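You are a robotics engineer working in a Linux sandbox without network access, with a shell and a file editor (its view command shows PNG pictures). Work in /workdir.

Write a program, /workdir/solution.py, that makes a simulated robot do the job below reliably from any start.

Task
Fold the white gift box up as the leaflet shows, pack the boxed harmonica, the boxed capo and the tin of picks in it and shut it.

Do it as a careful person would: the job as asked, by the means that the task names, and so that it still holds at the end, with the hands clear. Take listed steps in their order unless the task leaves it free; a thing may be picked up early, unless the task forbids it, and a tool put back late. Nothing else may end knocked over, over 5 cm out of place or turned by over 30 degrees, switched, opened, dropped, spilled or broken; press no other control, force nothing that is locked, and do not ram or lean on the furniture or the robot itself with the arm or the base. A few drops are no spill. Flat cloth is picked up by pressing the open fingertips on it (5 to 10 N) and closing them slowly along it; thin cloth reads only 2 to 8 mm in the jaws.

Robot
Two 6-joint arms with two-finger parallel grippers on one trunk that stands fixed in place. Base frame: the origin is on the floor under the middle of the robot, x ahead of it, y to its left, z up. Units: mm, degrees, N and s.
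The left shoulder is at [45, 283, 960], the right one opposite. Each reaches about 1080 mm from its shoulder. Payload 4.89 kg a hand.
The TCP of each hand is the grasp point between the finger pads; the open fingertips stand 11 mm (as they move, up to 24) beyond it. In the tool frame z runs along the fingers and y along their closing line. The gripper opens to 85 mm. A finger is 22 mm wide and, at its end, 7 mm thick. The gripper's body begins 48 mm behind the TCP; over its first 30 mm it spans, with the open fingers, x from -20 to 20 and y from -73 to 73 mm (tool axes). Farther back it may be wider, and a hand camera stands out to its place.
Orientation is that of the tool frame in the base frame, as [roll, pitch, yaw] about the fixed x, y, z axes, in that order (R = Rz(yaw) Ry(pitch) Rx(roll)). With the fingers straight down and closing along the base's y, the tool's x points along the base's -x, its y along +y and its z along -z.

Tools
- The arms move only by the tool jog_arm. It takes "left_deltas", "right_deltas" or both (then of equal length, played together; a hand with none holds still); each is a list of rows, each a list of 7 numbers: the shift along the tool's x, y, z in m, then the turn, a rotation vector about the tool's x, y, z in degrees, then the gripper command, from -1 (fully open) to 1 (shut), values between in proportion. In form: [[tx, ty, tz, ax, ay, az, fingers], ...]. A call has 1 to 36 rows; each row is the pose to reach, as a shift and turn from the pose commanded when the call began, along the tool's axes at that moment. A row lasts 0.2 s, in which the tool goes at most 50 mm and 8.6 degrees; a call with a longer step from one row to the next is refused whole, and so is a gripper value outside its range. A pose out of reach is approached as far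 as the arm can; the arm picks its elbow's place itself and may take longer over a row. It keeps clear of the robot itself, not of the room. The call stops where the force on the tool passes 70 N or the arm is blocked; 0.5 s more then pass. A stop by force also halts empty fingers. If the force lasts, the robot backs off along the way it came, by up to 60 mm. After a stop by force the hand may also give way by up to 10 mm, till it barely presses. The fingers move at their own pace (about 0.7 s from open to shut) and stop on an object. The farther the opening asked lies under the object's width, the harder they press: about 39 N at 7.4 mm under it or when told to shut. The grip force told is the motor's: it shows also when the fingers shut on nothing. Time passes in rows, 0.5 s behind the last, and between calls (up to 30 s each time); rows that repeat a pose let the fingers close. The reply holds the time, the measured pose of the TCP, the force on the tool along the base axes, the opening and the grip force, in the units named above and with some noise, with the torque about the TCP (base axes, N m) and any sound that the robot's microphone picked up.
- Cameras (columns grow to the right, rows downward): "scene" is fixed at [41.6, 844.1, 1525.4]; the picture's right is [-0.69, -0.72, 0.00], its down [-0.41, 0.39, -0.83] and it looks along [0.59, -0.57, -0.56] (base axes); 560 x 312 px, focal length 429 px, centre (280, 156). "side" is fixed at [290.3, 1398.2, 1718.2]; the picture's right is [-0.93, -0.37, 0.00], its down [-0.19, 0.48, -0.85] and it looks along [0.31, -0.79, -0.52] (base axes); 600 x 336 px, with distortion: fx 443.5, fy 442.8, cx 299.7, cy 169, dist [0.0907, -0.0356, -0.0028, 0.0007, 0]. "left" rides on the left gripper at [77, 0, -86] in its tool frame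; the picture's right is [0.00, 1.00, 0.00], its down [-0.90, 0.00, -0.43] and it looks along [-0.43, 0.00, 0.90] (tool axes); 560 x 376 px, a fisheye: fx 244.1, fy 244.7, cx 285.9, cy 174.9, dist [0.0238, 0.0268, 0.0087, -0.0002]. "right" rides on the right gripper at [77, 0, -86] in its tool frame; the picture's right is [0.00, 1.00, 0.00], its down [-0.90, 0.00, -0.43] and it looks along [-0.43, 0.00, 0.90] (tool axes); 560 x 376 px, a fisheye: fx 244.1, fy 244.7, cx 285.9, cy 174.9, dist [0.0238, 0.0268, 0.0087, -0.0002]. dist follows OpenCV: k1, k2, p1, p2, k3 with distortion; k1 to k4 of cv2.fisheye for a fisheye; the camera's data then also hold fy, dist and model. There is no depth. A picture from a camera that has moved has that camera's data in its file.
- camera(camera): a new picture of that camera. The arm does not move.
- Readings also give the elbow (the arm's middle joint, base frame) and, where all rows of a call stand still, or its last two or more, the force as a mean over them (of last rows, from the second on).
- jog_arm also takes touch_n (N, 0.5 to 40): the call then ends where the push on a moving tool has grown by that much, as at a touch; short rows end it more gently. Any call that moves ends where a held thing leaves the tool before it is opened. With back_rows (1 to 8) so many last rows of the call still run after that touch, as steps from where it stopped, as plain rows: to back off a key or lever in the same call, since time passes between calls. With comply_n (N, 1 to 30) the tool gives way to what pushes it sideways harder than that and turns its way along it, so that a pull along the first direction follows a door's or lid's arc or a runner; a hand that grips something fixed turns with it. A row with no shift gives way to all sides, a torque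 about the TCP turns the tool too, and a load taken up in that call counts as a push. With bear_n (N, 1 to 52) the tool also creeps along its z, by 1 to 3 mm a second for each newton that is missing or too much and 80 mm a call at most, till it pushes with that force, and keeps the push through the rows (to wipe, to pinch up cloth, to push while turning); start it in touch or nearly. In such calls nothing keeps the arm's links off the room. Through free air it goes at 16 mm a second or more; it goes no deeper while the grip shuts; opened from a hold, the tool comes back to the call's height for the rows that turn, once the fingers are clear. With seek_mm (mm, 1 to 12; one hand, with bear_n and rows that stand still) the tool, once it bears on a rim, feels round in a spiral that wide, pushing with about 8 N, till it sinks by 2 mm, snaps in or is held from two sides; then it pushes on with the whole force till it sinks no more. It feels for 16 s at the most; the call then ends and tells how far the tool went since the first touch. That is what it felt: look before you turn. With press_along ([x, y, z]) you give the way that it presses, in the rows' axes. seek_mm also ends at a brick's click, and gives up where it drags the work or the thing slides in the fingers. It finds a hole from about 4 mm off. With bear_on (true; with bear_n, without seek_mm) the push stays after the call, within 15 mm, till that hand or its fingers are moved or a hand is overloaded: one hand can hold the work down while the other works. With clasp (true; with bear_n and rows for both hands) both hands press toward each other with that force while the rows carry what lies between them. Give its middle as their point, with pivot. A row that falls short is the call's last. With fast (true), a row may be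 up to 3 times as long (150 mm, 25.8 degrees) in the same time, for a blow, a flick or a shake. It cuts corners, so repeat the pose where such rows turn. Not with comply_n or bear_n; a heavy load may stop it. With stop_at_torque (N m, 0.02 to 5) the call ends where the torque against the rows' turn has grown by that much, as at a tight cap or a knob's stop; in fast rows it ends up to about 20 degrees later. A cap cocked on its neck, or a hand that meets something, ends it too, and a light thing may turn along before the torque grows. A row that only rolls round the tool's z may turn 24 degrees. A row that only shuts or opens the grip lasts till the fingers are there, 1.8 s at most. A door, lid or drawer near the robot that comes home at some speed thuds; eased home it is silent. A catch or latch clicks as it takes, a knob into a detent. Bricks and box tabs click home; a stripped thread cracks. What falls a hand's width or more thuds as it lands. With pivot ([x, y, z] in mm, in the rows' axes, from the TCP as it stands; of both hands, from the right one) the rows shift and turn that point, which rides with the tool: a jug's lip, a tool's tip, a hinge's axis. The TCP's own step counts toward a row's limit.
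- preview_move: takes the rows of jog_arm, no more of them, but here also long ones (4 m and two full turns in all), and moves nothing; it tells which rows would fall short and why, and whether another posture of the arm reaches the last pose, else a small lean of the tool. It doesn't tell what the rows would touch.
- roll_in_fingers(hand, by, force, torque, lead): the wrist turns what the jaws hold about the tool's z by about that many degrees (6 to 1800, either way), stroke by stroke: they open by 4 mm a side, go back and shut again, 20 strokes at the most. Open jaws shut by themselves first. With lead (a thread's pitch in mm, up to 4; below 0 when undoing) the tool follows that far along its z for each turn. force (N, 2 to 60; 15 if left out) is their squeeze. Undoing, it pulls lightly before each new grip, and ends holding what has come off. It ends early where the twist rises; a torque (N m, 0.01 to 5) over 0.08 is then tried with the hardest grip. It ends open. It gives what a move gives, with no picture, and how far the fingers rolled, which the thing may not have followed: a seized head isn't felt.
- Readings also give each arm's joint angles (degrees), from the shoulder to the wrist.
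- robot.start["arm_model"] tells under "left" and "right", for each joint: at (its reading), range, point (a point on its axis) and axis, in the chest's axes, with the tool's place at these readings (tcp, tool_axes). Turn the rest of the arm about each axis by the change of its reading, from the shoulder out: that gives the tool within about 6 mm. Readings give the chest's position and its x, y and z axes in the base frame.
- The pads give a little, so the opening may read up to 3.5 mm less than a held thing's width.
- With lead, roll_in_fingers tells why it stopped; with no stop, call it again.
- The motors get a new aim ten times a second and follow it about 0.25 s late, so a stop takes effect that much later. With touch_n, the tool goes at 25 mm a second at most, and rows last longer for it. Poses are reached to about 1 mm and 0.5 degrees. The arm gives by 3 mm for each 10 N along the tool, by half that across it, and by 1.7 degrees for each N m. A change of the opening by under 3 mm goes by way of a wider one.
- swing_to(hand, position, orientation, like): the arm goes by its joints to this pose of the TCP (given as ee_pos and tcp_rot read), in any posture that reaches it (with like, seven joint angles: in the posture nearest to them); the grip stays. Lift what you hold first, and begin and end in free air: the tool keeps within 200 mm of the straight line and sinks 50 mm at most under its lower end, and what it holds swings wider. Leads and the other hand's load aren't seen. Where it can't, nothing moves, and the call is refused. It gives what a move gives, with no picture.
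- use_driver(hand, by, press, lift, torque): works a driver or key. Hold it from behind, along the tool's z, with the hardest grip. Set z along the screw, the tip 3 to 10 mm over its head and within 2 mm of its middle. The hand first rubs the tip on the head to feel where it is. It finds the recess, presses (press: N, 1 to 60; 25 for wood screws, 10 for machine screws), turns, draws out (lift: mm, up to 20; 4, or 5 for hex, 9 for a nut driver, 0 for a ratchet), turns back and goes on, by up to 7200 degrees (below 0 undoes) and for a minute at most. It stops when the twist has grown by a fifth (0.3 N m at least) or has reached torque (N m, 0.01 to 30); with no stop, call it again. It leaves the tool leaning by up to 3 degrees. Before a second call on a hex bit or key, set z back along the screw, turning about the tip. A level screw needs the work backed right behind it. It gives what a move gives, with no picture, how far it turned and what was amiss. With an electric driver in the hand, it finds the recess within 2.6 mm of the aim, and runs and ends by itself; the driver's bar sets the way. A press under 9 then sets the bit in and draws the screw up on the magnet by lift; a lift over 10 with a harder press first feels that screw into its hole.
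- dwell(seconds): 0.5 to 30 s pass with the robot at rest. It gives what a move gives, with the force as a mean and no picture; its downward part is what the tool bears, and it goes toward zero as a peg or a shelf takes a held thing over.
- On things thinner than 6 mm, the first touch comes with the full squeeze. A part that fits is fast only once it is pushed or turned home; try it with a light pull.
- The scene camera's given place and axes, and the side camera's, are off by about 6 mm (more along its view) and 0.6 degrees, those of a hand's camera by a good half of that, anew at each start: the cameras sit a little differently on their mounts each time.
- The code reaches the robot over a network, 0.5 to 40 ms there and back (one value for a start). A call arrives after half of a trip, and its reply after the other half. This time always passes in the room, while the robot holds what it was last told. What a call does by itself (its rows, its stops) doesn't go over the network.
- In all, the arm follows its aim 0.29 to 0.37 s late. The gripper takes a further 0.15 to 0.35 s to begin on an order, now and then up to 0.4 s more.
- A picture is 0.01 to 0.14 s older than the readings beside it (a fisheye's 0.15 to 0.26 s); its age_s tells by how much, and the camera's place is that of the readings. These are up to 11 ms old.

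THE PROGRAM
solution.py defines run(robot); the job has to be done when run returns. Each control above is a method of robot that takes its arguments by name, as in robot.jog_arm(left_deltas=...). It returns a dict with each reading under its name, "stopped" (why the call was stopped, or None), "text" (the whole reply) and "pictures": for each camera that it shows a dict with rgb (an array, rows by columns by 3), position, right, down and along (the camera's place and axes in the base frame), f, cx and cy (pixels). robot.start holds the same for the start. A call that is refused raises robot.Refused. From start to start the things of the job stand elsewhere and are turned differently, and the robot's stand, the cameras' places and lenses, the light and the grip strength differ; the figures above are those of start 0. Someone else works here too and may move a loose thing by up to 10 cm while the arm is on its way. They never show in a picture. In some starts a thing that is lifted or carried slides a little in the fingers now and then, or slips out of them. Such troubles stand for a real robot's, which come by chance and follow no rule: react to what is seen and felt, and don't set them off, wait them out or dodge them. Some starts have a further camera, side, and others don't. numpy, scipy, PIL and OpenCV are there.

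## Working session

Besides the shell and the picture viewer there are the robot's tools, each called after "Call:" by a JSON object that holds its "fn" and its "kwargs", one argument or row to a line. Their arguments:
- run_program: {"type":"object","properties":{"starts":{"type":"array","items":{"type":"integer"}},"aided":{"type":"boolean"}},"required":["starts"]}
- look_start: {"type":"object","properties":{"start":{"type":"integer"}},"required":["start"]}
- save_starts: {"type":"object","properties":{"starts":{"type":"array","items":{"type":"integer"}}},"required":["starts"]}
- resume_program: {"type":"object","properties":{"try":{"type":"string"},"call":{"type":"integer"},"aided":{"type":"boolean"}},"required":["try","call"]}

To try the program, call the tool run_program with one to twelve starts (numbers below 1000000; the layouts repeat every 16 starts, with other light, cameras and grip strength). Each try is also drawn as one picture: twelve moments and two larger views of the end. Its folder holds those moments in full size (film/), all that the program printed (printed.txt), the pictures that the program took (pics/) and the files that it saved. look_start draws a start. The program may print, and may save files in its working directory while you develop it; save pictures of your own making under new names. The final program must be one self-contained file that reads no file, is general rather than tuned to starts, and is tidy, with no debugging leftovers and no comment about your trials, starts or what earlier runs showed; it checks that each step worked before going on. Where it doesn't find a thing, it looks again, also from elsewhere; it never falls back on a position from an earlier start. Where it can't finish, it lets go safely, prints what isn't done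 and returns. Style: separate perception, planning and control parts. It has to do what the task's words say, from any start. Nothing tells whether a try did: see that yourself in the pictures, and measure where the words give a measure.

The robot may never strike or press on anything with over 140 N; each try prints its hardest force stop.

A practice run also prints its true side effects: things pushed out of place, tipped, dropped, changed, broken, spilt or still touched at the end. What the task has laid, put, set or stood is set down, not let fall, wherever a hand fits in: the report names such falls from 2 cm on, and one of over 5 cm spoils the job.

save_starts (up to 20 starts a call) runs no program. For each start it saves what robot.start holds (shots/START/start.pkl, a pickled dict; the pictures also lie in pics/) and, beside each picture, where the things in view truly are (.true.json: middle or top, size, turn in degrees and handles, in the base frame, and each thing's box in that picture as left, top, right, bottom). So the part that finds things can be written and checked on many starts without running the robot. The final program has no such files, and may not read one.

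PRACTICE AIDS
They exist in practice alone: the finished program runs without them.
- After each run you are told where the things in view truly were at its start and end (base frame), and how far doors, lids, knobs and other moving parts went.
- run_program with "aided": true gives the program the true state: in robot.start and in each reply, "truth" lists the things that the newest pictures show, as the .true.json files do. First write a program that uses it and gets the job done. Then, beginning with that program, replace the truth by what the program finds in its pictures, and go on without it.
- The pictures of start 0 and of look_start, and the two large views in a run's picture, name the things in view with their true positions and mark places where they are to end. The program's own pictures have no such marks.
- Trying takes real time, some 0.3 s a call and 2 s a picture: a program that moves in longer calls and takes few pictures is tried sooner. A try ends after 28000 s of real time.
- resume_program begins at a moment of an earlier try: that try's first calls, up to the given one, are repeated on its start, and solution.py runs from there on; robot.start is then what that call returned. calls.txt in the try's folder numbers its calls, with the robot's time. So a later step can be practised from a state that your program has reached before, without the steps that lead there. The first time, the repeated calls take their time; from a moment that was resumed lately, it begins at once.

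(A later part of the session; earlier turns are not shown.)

```bash
cd /workdir && cat dev/parts/50_setting.py dev/parts/60_packing.py dev/parts/70_shutting.py dev/tail.py dev/b
```

```text
# ---------------------------------------------------------------------------- the job: finding and placing the blank


def survey(bench):
    """Find the blank, the table and the items, and learn how the cameras sit."""
    hands, eyes = bench.hands, bench.eyes

    def view_from(x, y, spread, z, yaw=0, lean=0):
        paths = {hand: [(vec(x, y + spread * side, z), attitude(-side * yaw, y=-lean), FULL_OPENING)]
                 for hand, side in SIDE_OF.items()}
        hands.move_together(Frame(), paths, rest=1)
        return [eyes.take(hand) for hand in HANDS]

    for x in (760, 680, 820):
        pictures = view_from(x, 0, 260, 1090)
        if frame := find_blank(pictures):
            break
    else:
        raise Unfinished("no flat blank is to be seen")
    x, y, _ = frame.to_base(MIDDLE)
    for yaw, ahead, spread in ((90, 0, 180), (0, 50, 220), (-90, 0, 290)):
        pictures += view_from(min(x, 790) + ahead, y, spread, frame.z + 190, yaw, lean=8)
    fit, _ = calibrate(pictures, frame, 10)
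    if not fit.is_good:
        raise Unfinished("the blank cannot be measured")
    bench.box = fit.box
    if cos(frame.yaw) < 0.3:
        raise Unfinished("the blank lies the wrong way round for the arms")

    poses = {hand: (vec(0, y, CARD), attitude(x=-10 * SIDE_OF[hand])) for hand, y in zip(HANDS, (230, -55))}
    hover(bench, poses)
    above = min(bench.touch_down(hand, *pose) for hand, pose in poses.items())
    felt = bench.box.frame.moved(z=above + PAD_GIVE)
    fit, eyes.mounts = calibrate(pictures, felt if abs(above) < 2 else bench.box.frame, 0.2)
    bench.box = fit.box
    eyes.casts = {hand: colour_cast([picture for picture in pictures if picture.hand == hand], bench.box) for hand in HANDS}
    pictures += [Picture(hand, eyes.robot.start["pictures"][hand]) for hand in HANDS]
    pictures = [eyes.corrected(picture) for picture in pictures]
    bench.table = Table(pictures, bench.box)
    rise_from_blank(bench)
    for item in ITEMS:
        bench.places[item] = best_sighting(pictures, item, bench.box.frame.z) or search(bench, item)


def hover(bench, poses):
    """Bring the shut fingers of the hands just over these poses."""
    for hand in poses:
        if abs(heading(bench.hands.pose(hand, bench.box.frame)[1])) > 120:
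            bench.go(hand, [bench.reachable(hand, bench.tip(hand), DOWN)])
    paths = {hand: [bench.reachable(hand, vec(*tip[:2], height), axes, 0) for height in (100, 22)]
             for hand, (tip, axes) in poses.items()}
    bench.hands.move_together(bench.box.frame, paths, rest=1)


def rise_from_blank(bench):
    """Raise both hands and find the blank anew."""
    paths = {hand: [(bench.tip(hand) + 30 * UP, bench.hands.pose(hand, bench.box.frame)[1]),
                    bench.reachable(hand, MIDDLE + vec(0, 130 * side, 180), lengthwise(hand), FULL_OPENING)]
             for hand, side in SIDE_OF.items()}
    bench.hands.move_together(bench.box.frame, paths, rest=1)
    pictures = [bench.eyes.take(hand) for hand in HANDS]
    fit = track_box(bench.box, pictures, {}, 24)
    if fit.share < 0.7 and (frame := find_blank(pictures, [bench.box.frame.z])):
        fit = max(fit, track_box(Box(frame), pictures, {}), key=lambda fit: fit.met)
    if not fit.is_good:
        raise Unfinished("the blank is lost from sight")
    bench.box = fit.box


def position_blank(bench):
    """Move aside any item that is in the way, slide the blank to the table's edge and pin it there."""
    edge = bench.table.near_edge()
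    if edge is None:
        raise Unfinished("the table's edge is not to be seen")
    goal = choose_work_place(bench.table, edge, bench.box.frame, bench.places)
    if blocking := items_in_the_way(bench.places, bench.box.frame, goal):
        for item in blocking:
            move_aside(bench, item, goal)
        for hand, side in SIDE_OF.items():
            bench.travel(hand, MIDDLE + vec(0, 130 * side, 180), lengthwise(hand), FULL_OPENING)
        bench.glance()
    for _ in range(3 * TRIES):
        if ends := strokes(bench.box.frame, goal):
            push_blank(bench, ends[0], edge)
            continue
        placed = bench.box.frame
        bench.hold("left", vec(0, 30, CARD), 45, lean=35)
        bench.look("right", -60)
        if np.linalg.norm(bench.box.frame.origin - placed.origin) < 5 and abs(bench.box.frame.yaw) < 2.5:
            return
        bench.let_go()
    raise Unfinished("the blank does not go where it is pushed")


def push_blank(bench, end, edge):
    """Push the flat blank by its rim, with the fingertips on the table or, beyond its edge, lower still."""
    start, rims = bench.box.frame, pushers(bench.box.frame, end)
    paths = {}
    for hand, (tip, out) in rims.items():
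        upright = attitude(x=-10 * SIDE_OF[hand] * (len(rims) - 1))
        axes = within_reach(hand, max(start, end, key=lambda frame: frame.to_base(tip)[0]), tip, upright)
        overhangs = max(frame.to_base(tip)[0] for frame in (start, end)) < edge - 24
        tip = tip + (against(tip, UP, axes)[2] - (9 if overhangs else 2.5)) * UP
        paths[hand] = [(start.to_base(tip + 6 * out), start.axes @ axes)]
        paths[hand] += [(frame.to_base(tip), frame.axes @ axes) for frame in frames_between(start, end, 8)]
    hover(bench, {hand: (start.from_base(path[0][0]), start.axes.T @ path[0][1]) for hand, path in paths.items()})
    bench.hands.move_together(Frame(), {hand: path[:1] for hand, path in paths.items()}, speed=60, rest=1)
    if max(bench.force(hand)[2] for hand in rims) < 11:
        bench.hands.move_together(Frame(), paths, speed=40, rest=1)
        bench.box = Box(end)
    rise_from_blank(bench)


# ---------------------------------------------------------------------------- the job: packing


def search(bench, item):
    """Look for an item in the box and over the table on either side of it."""
    middle = bench.box.frame
    spots = [(0, 420), (0, -420), (0, -20), (-70, 360), (-70, -360), (80, 330), (80, -330), (0, 520), (0, -520)]
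    side = np.sign(bench.places[item].frame.y) if item in bench.places else 1
    for x, y in sorted(spots, key=lambda spot: side * spot[1] < -20):
        hand = "left" if y > 0 else "right"
        tip = vec(min(middle.x, 780) + x, y, middle.z + max(bench.clear_height("left"), 200))
        bench.travel(hand, tip, DOWN, FULL_OPENING, frame=Frame())
        if sighting := find_item(bench.eyes.take(hand), item, middle.z):
            return sighting
    raise Unfinished(f"the {item.name} is not to be seen")


def room_around(bench, item):
    return bench.table.room_without([bench.places[item]], [place for other, place in bench.places.items() if other != item])


def close_in(bench, item):
    """Bring an open hand just over the item and see that it still lies there. Gives the hand and the grip."""
    for attempt in range(2 * TRIES):
        hand, room = hand_for(bench.places[item], bench.box), room_around(bench, item)
        grip = choose_grip(hand, bench.places[item], room)
        bench.travel(hand, vec(25 * (attempt % 2), -45 * SIDE_OF[hand], 110), lengthwise(hand), FULL_OPENING, frame=grip.frame)
        seen = find_item(bench.eyes.take(hand), item, bench.box.frame.z)
        if seen is None:
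            bench.places[item] = search(bench, item)
            continue
        bench.places[item], grip = seen, choose_grip(hand, seen, room)
        if hand_for(seen, bench.box) != hand:
            continue
        above = vec(0, 0, max(grip.size[2] + 25, 70 * is_in_box(seen, bench.box)))
        bench.travel(hand, above, lengthwise(hand), min(grip.size[0] + 18, FULL_OPENING), 110, grip.frame)
        again = find_item(bench.eyes.take(hand), item, bench.box.frame.z)
        if again is None and attempt > 0 or again and np.linalg.norm(again.frame.origin - seen.frame.origin) < 5:
            return hand, grip
        bench.places[item] = again or seen
    raise Unfinished(f"the {item.name} cannot be made out from close by")


def pick_up(bench, item):
    """Gives the hand that has the item, the grip, and the hand's pose in the grip's frame."""
    for attempt in range(TRIES):
        hand, grip = close_in(bench, item)
        axes = within_reach(hand, grip.frame, 5 * UP, lengthwise(hand))
        lowest = abs(axes[2, 1]) * (grip.size[0] / 2 + 15) + abs(axes[2, 0]) * FINGER
        tip = vec(0, (0, 0, 0.15, -0.15)[attempt] * grip.size[1], 4 + lowest + CARD * is_in_box(grip, bench.box))
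        bench.hands.move(hand, grip.frame, [(vec(*tip[:2], bench.hands.tip(hand, grip.frame)[2]), axes), (tip, axes)], touch_n=8)
        if bench.hands.tip(hand, grip.frame)[2] < tip[2] + 4:
            bench.hands.stay(hand, 2, opening=0)
            if -5 < bench.hands.width(hand) - grip.size[0] < 2:
                bench.table.forget(bench.places[item])
                return hand, grip, (tip, axes)
            bench.hands.stay(hand, 2, opening=min(grip.size[0] + 24, FULL_OPENING))
    raise Unfinished(f"the {item.name} cannot be picked up")


def carry(bench, hand, grip, frame, path):
    """True if the item is still in the fingers at the end of the path."""
    path = [(tip, within_reach(hand, frame, tip, axes)) for tip, axes in path]
    return bench.hands.move(hand, frame, path, speed=150, rest=1, carrying=True) and bench.hands.width(hand) > grip.size[0] - 8


def set_down(bench, hand, grip, frame, tip, axes):
    """Lower the item till it touches and let go of it, unless it has landed on something."""
    axes = within_reach(hand, frame, tip, axes)
    for force in (4, 8, 12):
        bench.hands.move(hand, frame, [(tip - 3 * UP, axes)], touch_n=force)
        above = bench.hands.tip(hand, frame)[2] - tip[2]
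        if above < 4:
            break
    if above < 14:
        bench.hands.stay(hand, 2, opening=min(grip.size[0] + 12, FULL_OPENING))
    return above < 14


def move_aside(bench, item, goal):
    """Move an item to a bare spot where neither the blank nor the fingers will meet it."""
    for _ in range(TRIES):
        hand, grip, (tip, axes) = pick_up(bench, item)
        aside = choose_aside(hand, grip, room_around(bench, item), bench.box.frame, goal) or grip
        shift = grip.frame.from_base(aside.frame.origin)
        lift = 14 * UP if np.linalg.norm(shift) < 70 else 30 * UP
        if carry(bench, hand, grip, grip.frame, [(tip + lift, axes), (tip + lift + shift, axes)]):
            set_down(bench, hand, grip, aside.frame, tip, axes)
        bench.hands.stay(hand, 2, opening=min(grip.size[0] + 12, FULL_OPENING))
        bench.travel(hand, vec(0, -45 * SIDE_OF[hand], 110), lengthwise(hand), FULL_OPENING, frame=aside.frame)
        bench.places[item] = find_item(bench.eyes.take(hand), item, goal.z) or search(bench, item)
        if item not in items_in_the_way(bench.places, bench.box.frame, goal):
            return
    raise Unfinished(f"the {item.name} cannot be moved out of the way")


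def pack(bench, item):
    """Set an item down in its place in the box and see that it lies there."""
    for _ in range(TRIES):
        bench.make_room(hand_for(bench.places[item], bench.box), 0)
        hand, grip, (tip, axes) = pick_up(bench, item)
        bench.make_room(hand, 0)
        frame, height = bench.box.frame, bench.clear_height(hand) if hand == "left" else 80
        start, held = bench.hands.pose(hand, frame)
        level = lengthwise(hand) @ turn(-np.degrees(np.arcsin(axes[2, 0])) * Y)
        end = vec(*PACKED_AT[item], CARD + 4) + tip[1] * Y
        path = [(vec(*start[:2], height), held), (vec(*end[:2], 75), level)]
        if hand == "left":
            path.insert(1, (vec(end[0], lid_summit(bench.box)[1] - 70, height), level))
        if carry(bench, hand, grip, frame, path) and not set_down(bench, hand, grip, frame, end, level):
            carry(bench, hand, grip, frame, [*path[::-1], (start + 20 * UP, held)])
            set_down(bench, hand, grip, grip.frame, tip, axes)
        bench.hands.stay(hand, 2, opening=min(grip.size[0] + 12, FULL_OPENING))
        if hand == "left":
            bench.travel(hand, vec(0, 330, height), lengthwise(hand), FULL_OPENING)
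        bench.look("right", -60)
        bench.places[item] = find_item(bench.eyes.take("right"), item, frame.z + CARD) or search(bench, item)
        if lies_well(bench.places[item], bench.box):
            return
    raise Unfinished(f"the {item.name} does not get into the box")


def pack_items(bench):
    bench.let_go()
    bench.look("right", -60)
    for item in ITEMS:
        pack(bench, item)


# ---------------------------------------------------------------------------- the job: shutting

SHUT = {"back wall": 89, "lid": 92, "flap": 88}


def tuck_flap(bench):
    """The left hand braces the back wall and lowers the lid while the right one leads the flap in."""
    tip, axes, opening = straddling(bench.box, 45)
    bench.travel("left", tip + vec(0, 170, 25), axes, opening)
    bench.go("left", [(tip + vec(0, y, z), axes) for y, z in ((150, 10), (110, 5), (60, 7), (30, 6), (10, 2), (0, 0))]
             + [straddling(bench.box, lid) for lid in (50, 55)], rest=2)
    bench.let_go()
    tucking = lengthwise("left", -50)

    def on_flap(lid, flap):
        return behind(bench.box.with_angles({"back wall": 90, "lid": lid, "flap": flap}), "flap", 24, tucking)

    bench.go("right", [(vec(0, -135, 90), lengthwise("right", 35)), (vec(0, -135, 100), attitude(0, 45)), (vec(0, -135, 100), tucking)])
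    bench.go("left", [straddling(bench.box, lid) for lid in (60, 65)], rest=2)
    bench.go("right", [on_flap(65, flap) for flap in (30, 45, 60, 75, 90, 100, 112)], rest=2)
    tip = on_flap(75.5, 113)[0]
    stages = [(lid, on_flap(min(lid, 75.5), 113)[0]) for lid in (70, 74, 78, 82)] + [(84, tip - 6 * Y), (88, tip - 20 * Y)]
    for lid, tip in stages:
        bench.hands.move_together(bench.box.frame, {"left": [straddling(bench.box, lid)], "right": [(tip, tucking)]}, rest=3)
        if bench.force("left")[2] > 8:
            break
    bench.go("right", [(vec(0, -105, tip[2]), tucking), (vec(0, -125, 110), tucking)], rest=3)
    return bench.force("left")[2] < 8


def press_lid(bench):
    """Press the lid home near its front; the touch is too light to crush a flap that sits on the wall."""
    pressing = lengthwise("left", -25)
    bench.go("right", [(vec(0, -60, 115), pressing), (vec(0, -60, 85), pressing)])
    bench.touch_down("right", vec(0, -60, 54), pressing)
    bench.go("right", [(vec(0, -60, 115), pressing), (vec(0, -140, 130), pressing)])


def stays_shut(bench):
    """Take the left hand off the lid and look at the box from both ends."""
    tip, axes = bench.hands.pose("left", bench.box.frame)
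    bench.go("left", [(tip + vec(0, y, z), axes) for y, z in ((10, 12), (60, 45), (150, 70), (210, 130))])
    bench.box = bench.box.with_angles(SHUT)
    bench.travel("left", vec(0, 240, 200), lengthwise("left"), FULL_OPENING)
    bench.travel("right", vec(0, -90, 160), lengthwise("right"), FULL_OPENING)
    return bench.glance(share=0.52) and bench.angle("back wall") + bench.angle("lid") > 175


def shut(bench):
    """Crease the lid, lower it with the wings and the flap inside, and see that it stays down."""
    wall_top = vec(0, -84, 48)
    bench.hold("right", wall_top, 15, lean=35)
    push_lid(bench, [(wall, 0) for wall in range(25, 91, 13)] + [(90, lid) for lid in range(8, 49, 8)], 30)
    bench.box = bench.box.with_angles({"back wall": 45, "lid": 23})
    for _ in range(TRIES):
        if tuck_flap(bench):
            press_lid(bench)
        if stays_shut(bench):
            return
        bench.box = bench.box.with_angles({"back wall": 47, "lid": 45, "flap": 65})
        bench.look("right", -90, {"lid": (20, 70)})
        bench.hold("right", wall_top, 15, lean=35)
    raise Unfinished("the lid does not stay shut")


def withdraw(bench):
    """Set down anything that is held and take the hands up and away from the box."""
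    hands = bench.hands
    bench.let_go()
    for hand, side in SIDE_OF.items():
        tip, axes = hands.pose(hand)
        if hands.opening[hand] == 0 and hands.width(hand) > 15:
            hands.move(hand, Frame(), [(vec(*tip[:2], bench.box.frame.z), axes)], touch_n=6)
            hands.stay(hand, 2, opening=min(hands.width(hand) + 12, FULL_OPENING))
        clear = vec(min(tip[0], 720), side * max(side * tip[1], 260), max(tip[2], 1020))
        hands.move(hand, Frame(), [(vec(*tip[:2], max(tip[2], 950)), axes), (clear, axes)])


STEPS = (
    ("finding the things", survey),
    ("placing the blank", position_blank),
    ("the sides", fold_sides),
    ("the front ears", fold_front_ears),
    ("the front wall", lock_front),
    ("the back ears", fold_back_ears),
    ("the wings and the flap", fold_wings_and_flap),
    ("the back wall", raise_back_wall),
    ("packing", pack_items),
    ("shutting the lid", shut),
)


def run(robot):
    bench = Bench(robot)
    for index, (_, step) in enumerate(STEPS):
        try:
            step(bench)
        except (Unfinished, robot.Refused) as trouble:
            print(f"Stopped: {trouble}. Not done: {', '.join(name for name, _ in STEPS[index:])}.")
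            break
    else:
        print("The box is folded, packed and shut.")
    withdraw(bench)


# ======== dev only
import pickle as _pk, base64 as _b64, zlib as _z, time as _time, traceback as _tb, json as _json
_LOG=open('log.txt','w')
def _say(*a): print(*a,file=_LOG,flush=True)
def _ab(n): return ''.join(w[0] for w in n.replace('left','near').replace('right','far').replace('lid wing','wing').replace('lid flap','flap').split())
class _Spy:
    def __init__(s,robot):
        s.r=robot; s.start=robot.start; s.Refused=robot.Refused; s.n=0; s.T={}; s.fresh={}; s.t=0; s.last=robot.start; s.pics=[]; s.cams=['scene','left','right']
        try: robot.camera(camera='side') if _SIDE else 1/0; s.cams.append('side'); s.n=1
        except Exception: pass
    def _note(s,r):
        s.n+=1; s.t=r.get('time_s',s.t); tr=r.get('truth') or []; tr=tr['things'] if isinstance(tr,dict) else tr
        return {t['name']:t for t in tr}
    def camera(s,**k):
        r=s.r.camera(**k); t=s._note(r); s.fresh.update(t); s.pics.append((s.n,k['camera'],t)); return r
    def dwell(s,**k): r=s.r.dwell(**k); s._note(r); return r
    def jog_arm(s,**k):
        r=s.r.jog_arm(**k); s._note(r); s.last=r
        ex=[l[:110] for l in r['text'].split('\n') if not l.startswith(('stops so far','time_s','left_','right_','chest','left joints','right joints','truth'))]
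        B=_B[0]; fr=B.box.frame if B.box else Frame(); old=B.hands.reading; B.hands.reading=r
        _say('  #%d %.1f'%(s.n,s.t),' | '.join('%s %s F%s w%.0f'%(h[0],B.hands.tip(h,fr).round(1),B.hands.force(h,fr).round(1),B.hands.width(h)) for h in HANDS if h+'_deltas' in k),*[e.replace('the force on the tool changed by as much as was asked','TOUCH').split('; the commanded')[0] for e in ex])
        B.hands.reading=old
        if _TRACE[0]: s.trace()
        return r
    def trace(s):
        T={}
        for c in _TRACE[0]:
            if c in s.cams: T.update(s._note(s.r.camera(camera=c)))
        b=T.get('white gift box')
        _say('      T',' '.join('%s=%.0f'%(_ab(n[15:]),t['now']) for n,t in sorted(T.items()) if 'now' in t and abs(t['now'])>2),(b['centre'],b['yaw']) if b else '')
_TRACE=[()]
_B=[None]; _FIX=False; _SIDE=False; _MID=False
def _report(tag,met=''):
    B=_B[0]; S=B.hands.robot; T=S.fresh; S.fresh={}; b=T.get('white gift box'); f=B.box.frame
    tr={_ab(n[15:]):t['now'] for n,t in T.items() if 'now' in t}; es={_ab(n):a for n,a in B.box.angles.items()}
    _say('%s #%d (%.1f %.1f %.1f)'%(tag,S.n,f.x,f.y,f.yaw),'err(%.1f %.1f %.1f)'%(f.x-b['centre'][0],f.y-b['centre'][1],f.yaw-b['yaw']) if b else '',met,
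         ' '.join('%s=%s/%s'%(k,'%.0f'%es[k] if k in es else '-','%.0f'%tr[k] if k in tr else '?') for k in sorted(set(tr)|set(es)) if abs(es.get(k,0))>1 or abs(tr.get(k,0))>2))
_track=track_box; _FITS=[]; _MET=[0]
def track_box(box,pictures,ranges,span=0):
    out=_track(box,pictures,ranges,span); _MET.append('%d/%.2f'%(out.met,out.share)); S=_B[0].hands.robot
    _FITS.append(dict(n=S.n,k=len(pictures),frame=tuple(box.frame.__dict__.values()),angles=box.angles,ranges=ranges,span=span,mounts=_B[0].eyes.mounts,casts=_B[0].eyes.casts,views=[(p.hand,p.given[0]) for p in pictures],truth=dict(S.fresh))); return out
def _wrap(f,tag):
    def g(*a,**k):
        del _MET[:]; r=f(*a,**k); T=dict(_B[0].hands.robot.fresh); _report(tag,' '.join(_MET))
        if _FIX and 'white gift box' in T and tag=='LOOK':
            B=_B[0]; b=T['white gift box']; fr=B.box.frame; fix=[]
            if not r or np.hypot(fr.x-b['centre'][0],fr.y-b['centre'][1])>3.5 or abs(fr.yaw-b['yaw'])>1.5: fr=Frame(*b['centre'][:2],fr.z,b['yaw']); fix.append('frame')
            tr={n[15:].replace('left','near').replace('right','far').replace('lid wing','wing').replace('lid flap','flap'):t['now'] for n,t in T.items() if 'now' in t}
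            new={n:v for n,v in tr.items() if abs(v-B.box.angles.get(n,0))>(4 if n in('back wall','lid') else 10)}
            B.box=Box(fr,{**B.box.angles,**new})
            if fix or new: _say('FIX',*fix,*new)
            return True
        return r
    return g
Bench.glance=_wrap(Bench.glance,'LOOK'); rise_from_blank=_wrap(rise_from_blank,'RISE')
_find=find_item
def find_item(picture,item,level):
    s=_find(picture,item,level); S=_B[0].hands.robot
    t=[x for n,x in S.pics[-1][2].items() if item.name in n] if S.pics else []
    if _B[0].table is not None and len(_B[0].places)==3:
        _say('ITEM #%d'%S.n,item.name,s and '(%.1f %.1f %.0f) %s fit %.1f'%(s.frame.x,s.frame.y,s.frame.yaw,s.size,s.misfit),'true',[(x['centre'],x['yaw'],x['tilt']) for x in t])
    return s
def _pack_state(B):
    fr=lambda f:tuple(f.__dict__.values())
    return dict(frame=fr(B.box.frame),angles=B.box.angles,mounts=B.eyes.mounts,casts=B.eyes.casts,holder=B.holder,aim=B.hands.aim,opening=B.hands.opening,
        places={i.name:(fr(p.frame),p.size) for i,p in B.places.items()},bare=np.packbits(B.table.bare),other=np.packbits(B.table.other),reading={k:v for k,v in B.hands.reading.items() if k not in('pictures','truth')})
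def _unpack(B,s):
    B.box=Box(Frame(*s['frame']),s['angles']); B.eyes.mounts=s['mounts']; B.eyes.casts=s['casts']; B.holder=s['holder']; B.hands.aim=s['aim']; B.hands.opening=s['opening']; B.hands.reading=s['reading']
    B.places={i:Sighting(Frame(*s['places'][i.name][0]),s['places'][i.name][1]) for i in ITEMS}
    T=B.table=Table.__new__(Table); T.height=B.box.frame.z; T.grid=level_grid(T.XS,T.YS,T.height); n=T.grid[...,0].size
    T.bare,T.other=(np.unpackbits(s[k])[:n].reshape(T.grid.shape[:2])>0 for k in ('bare','other'))
def run(robot):
    np.set_printoptions(suppress=True); S=_Spy(robot)
    if _STATE: n0,st=min(_pk.loads(_z.decompress(_b64.b64decode(_STATE))),key=lambda x:np.abs(np.subtract(x[1]['reading']['left_ee_pos'],robot.start['left_ee_pos'])).sum()+np.abs(np.subtract(x[1]['reading']['right_ee_pos'],robot.start['right_ee_pos'])).sum()); S.start={**robot.start,**st['reading']} if not _MID else robot.start; S.n+=n0
    B=_B[0]=Bench(S)
    if _STATE: _unpack(B,st)
    if _MID: B.hands.reading=robot.start; B.hands.aim={h:B.hands.pose(h) for h in HANDS}
    done=[]
    try:
        for i,(name,step) in enumerate(STEPS):
            if i<_FROM or i>_TO: continue
            _say('== %d %s'%(i,name)); step(B); done.append('%d:%.0fs'%(i,S.t))
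            _pk.dump((S.n,_pack_state(B)),open('state%d.pkl'%(i+1),'wb'))
        print('OK',*done)
    except Exception as e:
        _say(_tb.format_exc()); print('FAILED after',*done,'|',repr(e))
    _pk.dump(_FITS,open('fits.pkl','wb')); _pk.dump(S.pics,open('truths.pkl','wb'))
    if _TO>=len(STEPS)-1: withdraw(B)
#!/usr/bin/env python3
# b [to] | b final | b RUNDIR[,RUNDIR] from to
import sys,glob,pickle,base64,zlib,os
a=sys.argv[1:]; src=''.join(open(f).read() for f in sorted(glob.glob('/workdir/dev/parts/*.py')))
if a!=['final']:
    state,fr,to='',0,int(a[-1]) if a else 99
    if len(a)==3:
        frs=list(map(int,a[1].split(','))); fr=frs[0]; sts=[]
        for d in sorted(sum((glob.glob('/workdir/runs/'+x+('' if '_' in x else '*')) for x in a[0].split(',')),[])):
            for k in frs:
              if os.path.exists(f'{d}/state{k}.pkl'): sts.append(pickle.load(open(f'{d}/state{k}.pkl','rb'))); sts[-1][1]['step']=k; print('resume',d,'step',k,'call',sts[-1][0])
        state=base64.b64encode(zlib.compress(pickle.dumps(sts))).decode()
    src+=f'\n_FROM,_TO,_STATE={fr},{to},{state!r}\n'+open('/workdir/dev/tail.py').read()
    if os.environ.get('X'): src+='\n'+open('/workdir/dev/'+os.environ['X']).read()
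open('/workdir/solution.py','w').write(src); compile(src,'solution.py','exec')
```

```bash
cd /workdir && for s in 10 13 2 7; do echo "#### $s"; awk '/== 4/,/== 5/' runs/048_start$s/log.txt | cut -c1-190 | head -75; done
```

```text
#### 10
== 4 the front wall
  #74 268.4 r [   0.7 -209.8   12.6] F[ 0.4  0.1 -0.1] w0
  #75 270.0 r [  -0.  -210.6   -0.1] F[1.6 0.  1.3] w0 stopped in row 5 (right hand): TOUCH
  #76 271.4 r [  -0.1 -207.8   -0.3] F[ -1.1 -13.3   3. ] w0
  #77 272.8 r [  -0.2 -207.6    1.5] F[  0.9 -11.5   0.2] w0
  #78 274.3 r [  -0.2 -207.4    6. ] F[ -0.2 -12.9   0.2] w0
  #79 275.7 r [   0.  -206.5   11.5] F[ -1.4 -13.6   1.1] w0
  #80 277.1 r [  -0.  -204.4   17.5] F[ -0.5 -14.1   1.9] w0
  #81 278.5 r [   0.  -202.2   23.4] F[ -1.5 -13.3   3.6] w0
  #82 279.9 r [  -0.1 -198.9   29.7] F[ -0.5 -10.9   3.2] w0
  #83 281.4 r [  -0.1 -194.7   35.6] F[  0.4 -11.9   6.1] w0
  #84 282.8 r [  -0.3 -187.9   39.3] F[ 0.3 -6.   3.1] w0
  #85 283.8 r [  -1.2 -214.2   10.6] F[-0.2 -0.   0.2] w0
  #86 287.0 r [  -0.1 -212.8    0.2] F[-0.2 -0.2  0. ] w0
  #87 289.2 r [   0.  -125.3   72. ] F[ 1.1 -2.3  1.5] w0
  #88 290.7 r [   0.  -147.    69.1] F[ 0.1 -2.2  1.2] w44
  #89 292.9 r [  0.1 -76.6  62.9] F[ 0.  -0.3  2.6] w44
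  #90 294.7 r [ -1.1 -67.6  35. ] F[0.2 0.2 3.4] w44
  #91 296.3 r [ -1.6 -68.5  30.5] F[-0.   0.4  2.7] w38
  #92 297.4 r [ -1.5 -71.   25.8] F[ 1.  -1.5  0.6] w32 stopped in row 2 (right hand): the held thing left the tool
  #93 298.8 r [  0.7 -70.9  24. ] F[ 1.  -1.4  1.4] w32
  #94 300.9 r [  0.5 -76.1  21.3] F[ 0.4 -5.2  4.4] w22
  #95 302.9 r [  0.4 -77.1  21. ] F[-1.5  2.9 10.4] w20
  #96 304.7 r [  0.5 -77.9  21.2] F[-1.4  3.7 11.8] w19
  #97 306.5 r [  0.6 -78.1  21.2] F[-0.7  4.8 11.5] w18
  #98 307.7 r [  0.6 -78.3  21.3] F[-0.1  4.3 12. ] w18
  #99 308.9 r [  0.6 -78.4  21.3] F[-0.2  4.1 11.8] w18
  #100 310.1 r [  0.5 -78.3  21.5] F[-1.   4.9 14.2] w18
  #101 311.4 r [  0.5 -78.4  21.5] F[-1.1  4.6 13.9] w18
  #102 312.6 r [  0.5 -78.5  21.5] F[-1.1  4.6 13.8] w17
  #103 313.8 r [  0.5 -78.6  21.5] F[-1.3  4.3 14.1] w17
  #104 315.0 r [  0.6 -78.6  21.5] F[-1.2  4.2 14. ] w17
  #105 316.2 r [  0.6 -78.8  21.5] F[-1.2  3.8 14. ] w17
  #106 317.5 r [  0.6 -78.9  21.5] F[-1.   3.8 14.2] w17
  #107 319.6 r [  0.8 -79.6  21.4] F[-2.   2.9 14.4] w16
  #108 322.0 r [  1.1 -80.1  21.5] F[-0.1  1.2  0.9] w30
  #109 323.1 r [  0.2 -78.4  82.5] F[-0.2  0.2  0.5] w30
  #110 326.5 r [ -0.9 -80.2 160.2] F[-0.2 -0.2 -0.1] w85
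LOOK #111 (670.9 -110.7 -0.1) err(-0.1 -1.7 -0.1) 207/0.71 fbe=-17/-13 ffe=83/85 fs=87/88 fw=49/50 iw=48/53 nbe=-17/-26 nfe=85/87 ns=93/90 wt=58/54
  #112 328.1 l [ 0.8 30.4 30.9] F[-0.2 -0.9  0.2] w0
  #113 330.8 r [  -1.4 -160.3  160.4] F[-0.1 -0.3 -0.1] w85
  #114 332.8 l [-0.7 28.3 28.9] F[-0.4 -0.  -0.2] w0
  #115 334.9 l [ 1.  28.7  8.8] F[-0.   0.7  0.2] w0 stopped in row 7 (left hand): TOUCH
  #116 338.9 l [ 1.  28.7  8.1] F[-9.1  3.7 39.6] w0
  #117 343.2 r [  -0.7 -105.5   82.9] F[-0.1  0.4 -0.4] w44
  #118 346.5 r [  1.6 -75.3  48.1] F[ -6.6 -17.1  39.4] w49
  #119 348.8 r [  1.2 -71.4  50. ] F[ -2.4 -14.   29.2] w46
  #120 351.0 r [  1.4 -72.6  49.9] F[ -6.2 -12.8  40.6] w43
  #121 353.0 r [  1.6 -74.   49.8] F[ -7.7 -13.7  47.5] w40
  #122 355.4 r [  1.9 -75.2  49.6] F[ -6.6 -13.5  52.4] w38
  #123 357.6 r [  2.1 -77.   49.5] F[ -7.8 -13.7  56.6] w35
  #124 359.9 r [  2.2 -78.6  49.3] F[ -9.1 -13.2  60.9] w32
  #125 361.9 r [  2.2 -80.2  49. ] F[-10.3 -15.7  63.3] w30
  #126 363.1 r [  4.9 -83.6  51.7] F[-2.1 -2.1 12.2] w22 stopped in row 2 (right hand): the force on the tool passed its limit at 71 N (the readings are from after the
  #127 364.1 r [  6.8 -82.1  52.4] F[-2.2 -1.1 13.6] w17 stopped in row 2 (right hand): the force on the tool passed its limit at 84 N (the readings are from after the
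  #128 365.1 r [  9.3 -86.1  52.5] F[ -5.8 -13.6  72.2] w9 stopped in row 3 (right hand): the force on the tool passed its limit at 87 N (the readings are from after the
  #129 366.4 r [ 11.6 -88.8  52. ] F[ 0.7 -4.3 11. ] w0 stopped in row 3 (right hand): the force on the tool passed its limit at 84 N (the readings are from after the
  #130 367.5 r [ 13.3 -87.5  50. ] F[-0.2 -1.9  8.8] w16 stopped in row 3 (right hand): the force on the tool passed its limit at 89 N (the readings are from after the
  #131 370.5 r [ -1.  -82.6  25. ] F[ 0.3 -0.9  2.7] w14
  #132 371.5 r [ -0.8 -82.4  18.3] F[ 0.3 -0.2  5.1] w14
  #133 372.8 r [ -1.5 -82.6  17.8] F[ 0.5 -0.3  5.4] w8
  #134 374.2 r [ -1.6 -81.7  16. ] F[-1.5  0.8 10.2] w8
  #135 375.6 r [ -1.2 -81.1  14.1] F[-1.8  2.2 13.6] w8
  #136 377.0 r [ -1.5 -80.7  13.4] F[-2.   2.2 21.1] w8
  #137 378.4 r [ -1.6 -80.9  13.3] F[-1.6  3.3 28.3] w8
  #138 379.8 r [ -1.6 -80.9  13.2] F[-2.2  3.2 34.3] w8
  #139 382.5 r [ -1.3 -79.5  13. ] F[-2.4  5.1 34.7] w4
  #140 383.9 r [ -1.4 -79.3  12.8] F[-4.9  4.3 43.2] w3
  #141 385.3 r [ -1.1 -79.3  12.6] F[-7.6  4.3 53.4] w3
  #142 386.1 r [ -1.  -83.3  14.7] F[-1.5 -0.2  4.7] w2
  #143 388.5 r [ -1.1 -84.4  16.7] F[ 0.1 -1.8  3.2] w14
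  #144 389.5 r [ -0.7 -82.9  17.3] F[-0.2 -2.2  3. ] w14
  #145 390.9 r [  0.  -83.2  16.9] F[-0.7 -1.2  2.4] w5
  #146 392.4 r [  0.3 -82.6  15. ] F[-0.7 -1.7  5.3] w5
  #147 393.8 r [  0.2 -82.9  10.8] F[-0.4 -2.2  8.5] w5
#### 13
== 4 the front wall
  #74 273.5 r [  -0.8 -211.    11.8] F[-1.1 -0.8  0.1] w0
  #75 275.2 r [  -0.8 -210.3   -0.4] F[0.7 0.2 1.1] w0 stopped in row 5 (right hand): TOUCH
  #76 276.7 r [  -1.1 -207.4   -0.3] F[ -2.7 -12.    2. ] w0
  #77 278.2 r [  -1.1 -207.2    2. ] F[ -1.3 -12.7   0.1] w0
  #78 279.7 r [  -0.8 -207.     6. ] F[ -0.7 -12.8   0.5] w0
  #79 281.2 r [  -0.8 -206.    11. ] F[  0.1 -13.6   1.2] w0
  #80 282.7 r [  -0.9 -204.    17.1] F[  0.2 -14.2   2.3] w0
  #81 284.2 r [  -1.1 -202.    22.9] F[  1.1 -12.7   2.7] w0
  #82 285.7 r [  -0.9 -199.    28.9] F[  0.  -11.8   3.3] w0
  #83 287.2 r [  -0.8 -194.7   34.8] F[ -1.8 -12.    6.1] w0
  #84 288.7 r [  -0.8 -190.1   39.7] F[ -3.2 -10.5   6.6] w0
  #85 289.8 r [  -1.4 -214.9    9.5] F[ 0.6  0.  -1.1] w0
  #86 293.1 r [  -0.9 -212.6    1.4] F[-0.5 -0.   0.3] w0
  #87 295.5 r [  -1.5 -125.9   69.7] F[ 0.  -2.   0.8] w0
  #88 297.0 r [  -1.2 -146.8   69.2] F[-0.6 -2.4  0.6] w44
  #89 299.3 r [ -0.1 -75.7  62.5] F[-1.3 -0.4  2.4] w44
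  #90 301.2 r [  0.  -66.7  35.6] F[ 0.2 -0.1  2.9] w44
  #91 303.9 r [ -0.5 -67.8  30.4] F[ 0.1 -3.8  4.1] w38 stopped in row 3 (right hand): the held thing left the tool
  #92 304.8 r [ -0.1 -68.1  29.9] F[-0.8  1.   3.1] w38
  #93 307.8 r [  0.7 -70.6  24.4] F[-2.3  1.2  7.4] w32 stopped in row 3 (right hand): the held thing left the tool
  #94 309.3 r [  0.  -72.   24.7] F[-0.1  1.1  1.9] w31 stopped in row 1 (right hand): the held thing left the tool
  #95 310.2 r [  0.5 -71.7  24. ] F[-0.3  1.1  2.1] w31
  #96 312.9 r [  0.5 -74.3  20.5] F[0.2 2.7 3.8] w24 stopped in row 3 (right hand): the held thing left the tool
  #97 313.8 r [  0.5 -74.2  20.4] F[ 0.8 -1.2  2.4] w25
  #98 316.8 r [  0.6 -77.1  18.2] F[0.6 1.5 3. ] w19
  #99 317.9 r [  0.5 -78.9  17.1] F[ 1.1 -2.2  0.2] w15 stopped in row 2 (right hand): the held thing left the tool
  #100 319.6 r [  0.4 -80.   16.6] F[ 2.  -1.   2.7] w13
  #101 321.6 r [  0.3 -81.9  15.5] F[-0.2  1.1  7.3] w9
  #102 323.3 r [  0.7 -81.1  11.5] F[0.8 2.5 1.9] w14
  #103 325.6 r [ -0.2 -81.6  26.3] F[-0.1  3.8  1.2] w14
  #104 326.7 r [  0.6 -81.9  17.3] F[-0.2  2.7  2.4] w14
  #105 329.0 r [  0.4 -81.5  17. ] F[0.7 3.4 0.6] w10 stopped in row 2 (right hand): the held thing left the tool
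  #106 330.6 r [  0.6 -82.1  17. ] F[2.6 5.6 0.5] w9
  #107 332.1 r [  0.5 -82.2  16.9] F[3.3 4.3 6.7] w9
  #108 333.6 r [  0.5 -82.3  16.8] F[-0.3  2.7 15.4] w9
  #109 335.1 r [  0.8 -82.2  16.3] F[-2.   4.8 23.8] w9
  #110 336.6 r [  0.8 -82.3  16. ] F[ 0.9  5.6 30.8] w9
  #111 342.9 r [  0.7 -82.5  14.9] F[ 0.9  5.6 29.9] w9
  #112 344.4 r [  0.7 -82.3  13.8] F[-1.   2.3 36.8] w10 heard: click, click
  #113 345.3 r [  0.5 -82.4  13.8] F[ 3.4  5.7 -0.5] w10
  #114 347.4 r [  0.2 -82.4  13.9] F[ 1.8 -0.7  2.1] w30
  #115 348.6 r [ -0.6 -81.5  90.1] F[ 0.4  0.5 -0.4] w30
  #116 352.3 r [  0.3 -80.6 159.9] F[-0.  -0.2 -0.1] w85
LOOK #117 (671.1 -123.7 -0.5) err(0.1 0.3 0.5) 276/0.79 fbe=-17/-13 ffe=90/90 fs=88/89 fw=89/90 iw=100/100 nbe=-17/-15 nfe=90/90 ns=91/89 wt=78/79
== 5 the back ears
#### 2
== 4 the front wall
  #94 289.2 r [  -0.8 -210.2   12.9] F[-0.   0.8  0.1] w0
  #95 290.9 r [  -1.4 -210.2   -0.3] F[-0.4  0.3  0.5] w0 stopped in row 5 (right hand): TOUCH
  #96 292.3 r [  -0.  -207.8   -0.1] F[ -3.9 -14.    2.3] w0
  #97 293.7 r [   0.1 -207.4    2.5] F[ -1.8 -11.2  -0.3] w0
  #98 295.1 r [   0.5 -206.9    6.4] F[ -2.2 -14.2   0.6] w0
  #99 296.5 r [   0.4 -206.2   11.2] F[  0.5 -13.4   1.3] w0
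  #100 298.0 r [   0.5 -204.9   16.6] F[ -0.8 -13.8   1.9] w0
  #101 299.4 r [   0.5 -203.    22.5] F[ -1.  -12.    2.5] w0
  #102 300.8 r [   0.5 -199.8   28.4] F[ -0.1 -11.7   3.2] w0
  #103 302.2 r [   0.4 -195.5   34.4] F[ -2.2 -11.9   5.6] w0
  #104 303.6 r [   0.5 -190.2   40. ] F[ -2.2 -10.3   6.8] w0
  #105 304.6 r [   0.8 -215.8    9.7] F[ 0.7 -0.4 -0.1] w0
  #106 307.9 r [   0.2 -212.2    2. ] F[-0.5  0.1 -0.5] w0
  #107 310.1 r [  -0.3 -125.5   71.3] F[ 1.2 -2.9  1. ] w0
  #108 311.5 r [   0.5 -147.5   68.3] F[ 0.4 -2.6  1.2] w43
  #109 313.7 r [  0.2 -76.1  62.2] F[ 0.1 -0.1  2.4] w44
  #110 315.6 r [  0.5 -66.9  34.7] F[ 0.3 -0.2  2.6] w44
  #111 317.2 r [  0.3 -67.7  30.3] F[0.4 1.9 3. ] w39
  #112 318.2 r [  0.3 -68.9  27.6] F[ 0.  -0.5 -0.2] w36 stopped in row 2 (right hand): the held thing left the tool
  #113 319.6 r [  0.3 -70.4  27. ] F[-0.6  1.4  5.8] w34
  #114 321.9 r [  0.3 -72.8  23.6] F[-0.2  1.3  7.2] w28
  #115 323.0 r [  0.3 -74.1  21. ] F[ 0.  -1.6 -0.1] w25 stopped in row 2 (right hand): the held thing left the tool
  #116 324.4 r [  0.5 -74.9  20.9] F[-0.6  0.5  3.9] w23
  #117 326.6 r [  0.7 -77.4  19.5] F[-1.  -0.1  5.2] w19
  #118 328.6 r [  0.8 -80.2  17.6] F[-0.1 -0.1  3.6] w13
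  #119 330.4 r [  0.5 -82.1  16.2] F[-0.5 -0.4  5.9] w9
  #120 332.2 r [ -0.1 -81.7  13.5] F[0.2 1.  3. ] w15
  #121 334.5 r [ -0.4 -81.9  27.8] F[-0.8  2.5  1.5] w15
  #122 335.5 r [ -0.4 -81.5  18.7] F[0.2 3.1 2.1] w15
  #123 336.9 r [ -0.3 -82.   17.4] F[1.  2.9 0.7] w10
  #124 338.3 r [ -0.2 -82.1  17.2] F[-2.3  0.6  7.1] w9
  #125 339.7 r [  0.  -82.1  16.6] F[-2.3  0.6 14.5] w9
  #126 341.2 r [  0.1 -82.2  16.1] F[-3.1  0.2 21.5] w10
  #127 343.8 r [ -0.9 -82.4  12.4] F[-2.4 -1.4 26.6] w10 heard: click, click stopped in row 4 (right hand): the held thing left the tool
  #128 344.5 r [ -1.1 -82.5  12.5] F[-0.2 -1.2  2.9] w10 stopped in row 1 (right hand): the held thing left the tool
  #129 345.3 r [ -0.5 -82.4  12.3] F[-0.5 -0.2 25.7] w10
  #130 346.1 r [ -0.6 -82.5  12.8] F[-1.5  2.3 -1.4] w10
  #131 347.5 r [  0.5 -82.9  14.1] F[-0.2  0.2  0. ] w30
  #132 348.6 r [ -0.7 -82.9  89.7] F[-0.5 -0.7 -0.3] w30
  #133 352.2 r [ -0.2 -78.9 160.5] F[-0.  -0.2  0. ] w85
LOOK #134 (718.4 -77.0 -0.7) err(0.4 0.0 -0.7) 261/0.76 fbe=-17/-13 ffe=90/90 fs=88/89 fw=89/90 iw=100/96 nbe=-17/-22 nfe=90/90 ns=89/89 wt=78/83
== 5 the back ears
#### 7
== 4 the front wall
  #74 265.3 r [   0.2 -210.6    9.7] F[-0.2  0.5  0.2] w0
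  #75 266.8 r [   0.3 -211.1   -0.5] F[-0.8  0.5  1.4] w0 stopped in row 5 (right hand): TOUCH
  #76 268.2 r [   0.4 -207.9   -0.1] F[ -1.4 -14.1   1.3] w0
  #77 269.6 r [   0.4 -207.7    2.4] F[  0.8 -13.4   0.4] w0
  #78 271.0 r [   0.7 -207.2    6.2] F[ -1.1 -12.5   0.4] w0
  #79 272.4 r [   0.5 -206.6   11.9] F[ -0.4 -13.6   1.1] w0
  #80 273.8 r [   0.6 -205.1   17.5] F[ -0.4 -12.9   2. ] w0
  #81 275.2 r [   0.4 -202.8   23.1] F[ -0.2 -12.6   2.8] w0
  #82 276.6 r [   0.6 -200.2   29.1] F[  0.1 -11.2   2.8] w0
  #83 278.0 r [   0.7 -195.2   35.4] F[ -2.2 -11.3   5. ] w0
  #84 279.4 r [   0.5 -190.3   40.8] F[-2.5 -9.6  5.9] w0
  #85 280.4 r [   0.8 -214.7   11.2] F[-0.6  0.6 -0.5] w0
  #86 283.6 r [  -0.2 -212.8    2.3] F[-0.6 -0.1  0. ] w0
  #87 285.8 r [  -0.  -125.6   71.4] F[-0.3 -2.   0.8] w0
  #88 287.2 r [   0.6 -147.6   68.9] F[-0.4 -2.3  1.4] w44
  #89 289.5 r [  0.3 -76.   63.2] F[ 0.3 -0.1  2.7] w44
  #90 291.3 r [  0.6 -66.2  35.2] F[ 0.1 -0.2  2.8] w44
  #91 292.7 r [  0.6 -67.8  31.1] F[-0.3 -0.8  3.8] w39
  #92 293.7 r [  0.8 -69.7  28.4] F[-0.7 -2.2  0.2] w35 stopped in row 2 (right hand): the held thing left the tool
  #93 294.5 r [  0.5 -69.8  27.8] F[ 0.1 -1.5  7.7] w34
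  #94 296.1 r [  0.7 -72.2  23.6] F[0.6 0.5 7.4] w31
  #95 297.7 r [  0.7 -73.8  21.1] F[1.4 1.5 5.8] w27
  #96 299.3 r [  0.5 -75.9  18.8] F[2.4 1.3 3.6] w22
  #97 300.5 r [  0.5 -77.4  17.3] F[-1.1 -0.2  0.4] w19 stopped in row 2 (right hand): the held thing left the tool
  #98 301.3 r [  0.5 -77.9  17.3] F[2.4 1.8 0.2] w18
  #99 302.7 r [  0.7 -80.4  15.8] F[-0.1  1.7  1.9] w13
  #100 304.5 r [  0.6 -82.3  14.4] F[1.1 0.9 4.4] w9
  #101 306.3 r [  0.1 -81.7  12.7] F[0.5 1.5 2.6] w15
  #102 308.5 r [ -0.4 -81.3  26.4] F[-0.5  3.3  1.3] w15
  #103 309.5 r [ -0.4 -81.7  18.3] F[-0.   1.8  1.9] w15
  #104 310.9 r [ -0.6 -82.   17.7] F[-0.4  2.4  1. ] w11
  #105 312.3 r [ -0.2 -82.2  16.3] F[-0.8  0.2  5.5] w10
  #106 313.7 r [ -0.4 -82.3  15.1] F[-1.6  0.2 13.2] w10
  #107 315.1 r [ -0.5 -82.3  13.6] F[-1.2 -0.1 19.9] w10
  #108 316.5 r [ -0.6 -82.4  12.3] F[-0.9  0.3 26.6] w10 heard: click, click
  #109 317.3 r [ -0.6 -82.6  13.4] F[-0.2  1.4 -0.7] w10
  #110 318.9 r [ -0.4 -82.4  14.1] F[-0.1  0.5 -0.5] w30
  #111 319.9 r [ -0.9 -81.5  90.4] F[ 0.4 -0.5 -1.1] w30
  #112 323.5 r [ -0.1 -79.9 160.3] F[ 0.2 -0.2  0.2] w85
LOOK #113 (669.2 -75.3 -0.9) err(0.2 -0.3 0.1) 274/0.80 fbe=-17/-13 ffe=90/90 fs=88/89 fw=90/90 iw=100/99 nbe=-17/-15 nfe=90/90 ns=92/89 wt=78/80
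== 5 the back ears
```

```bash
cd /workdir; ls runs | tail -30; ls start0 start0/pics; ls dev
```

```text
039_start5
039_start9
040_start0
040_start13
040_start3
040_start9
041_start0
041_start13
041_start3
042_start13
043_start0
043_start1
043_start15
043_start5
044_start0
045_start5
046_start5
047_start0
048_start10
048_start11
048_start12
048_start13
048_start14
048_start2
048_start3
048_start4
048_start6
048_start7
048_start8
048_start9
start0:
pics

start0/pics:
000_left.json
000_left.png
000_right.json
000_right.png
000_scene.json
000_scene.png
000_side.json
000_side.png
b
cam.py
dry.py
e1.py
kin.py
l
lib0.py
lib0_shut.py
m.py
mk
mm.py
mock.py
old
p
parts
s1_sides.py
s2_ears.py
s3_roll.py
sol.py
sum.py
tail.py
tfit.py
x1.py
```

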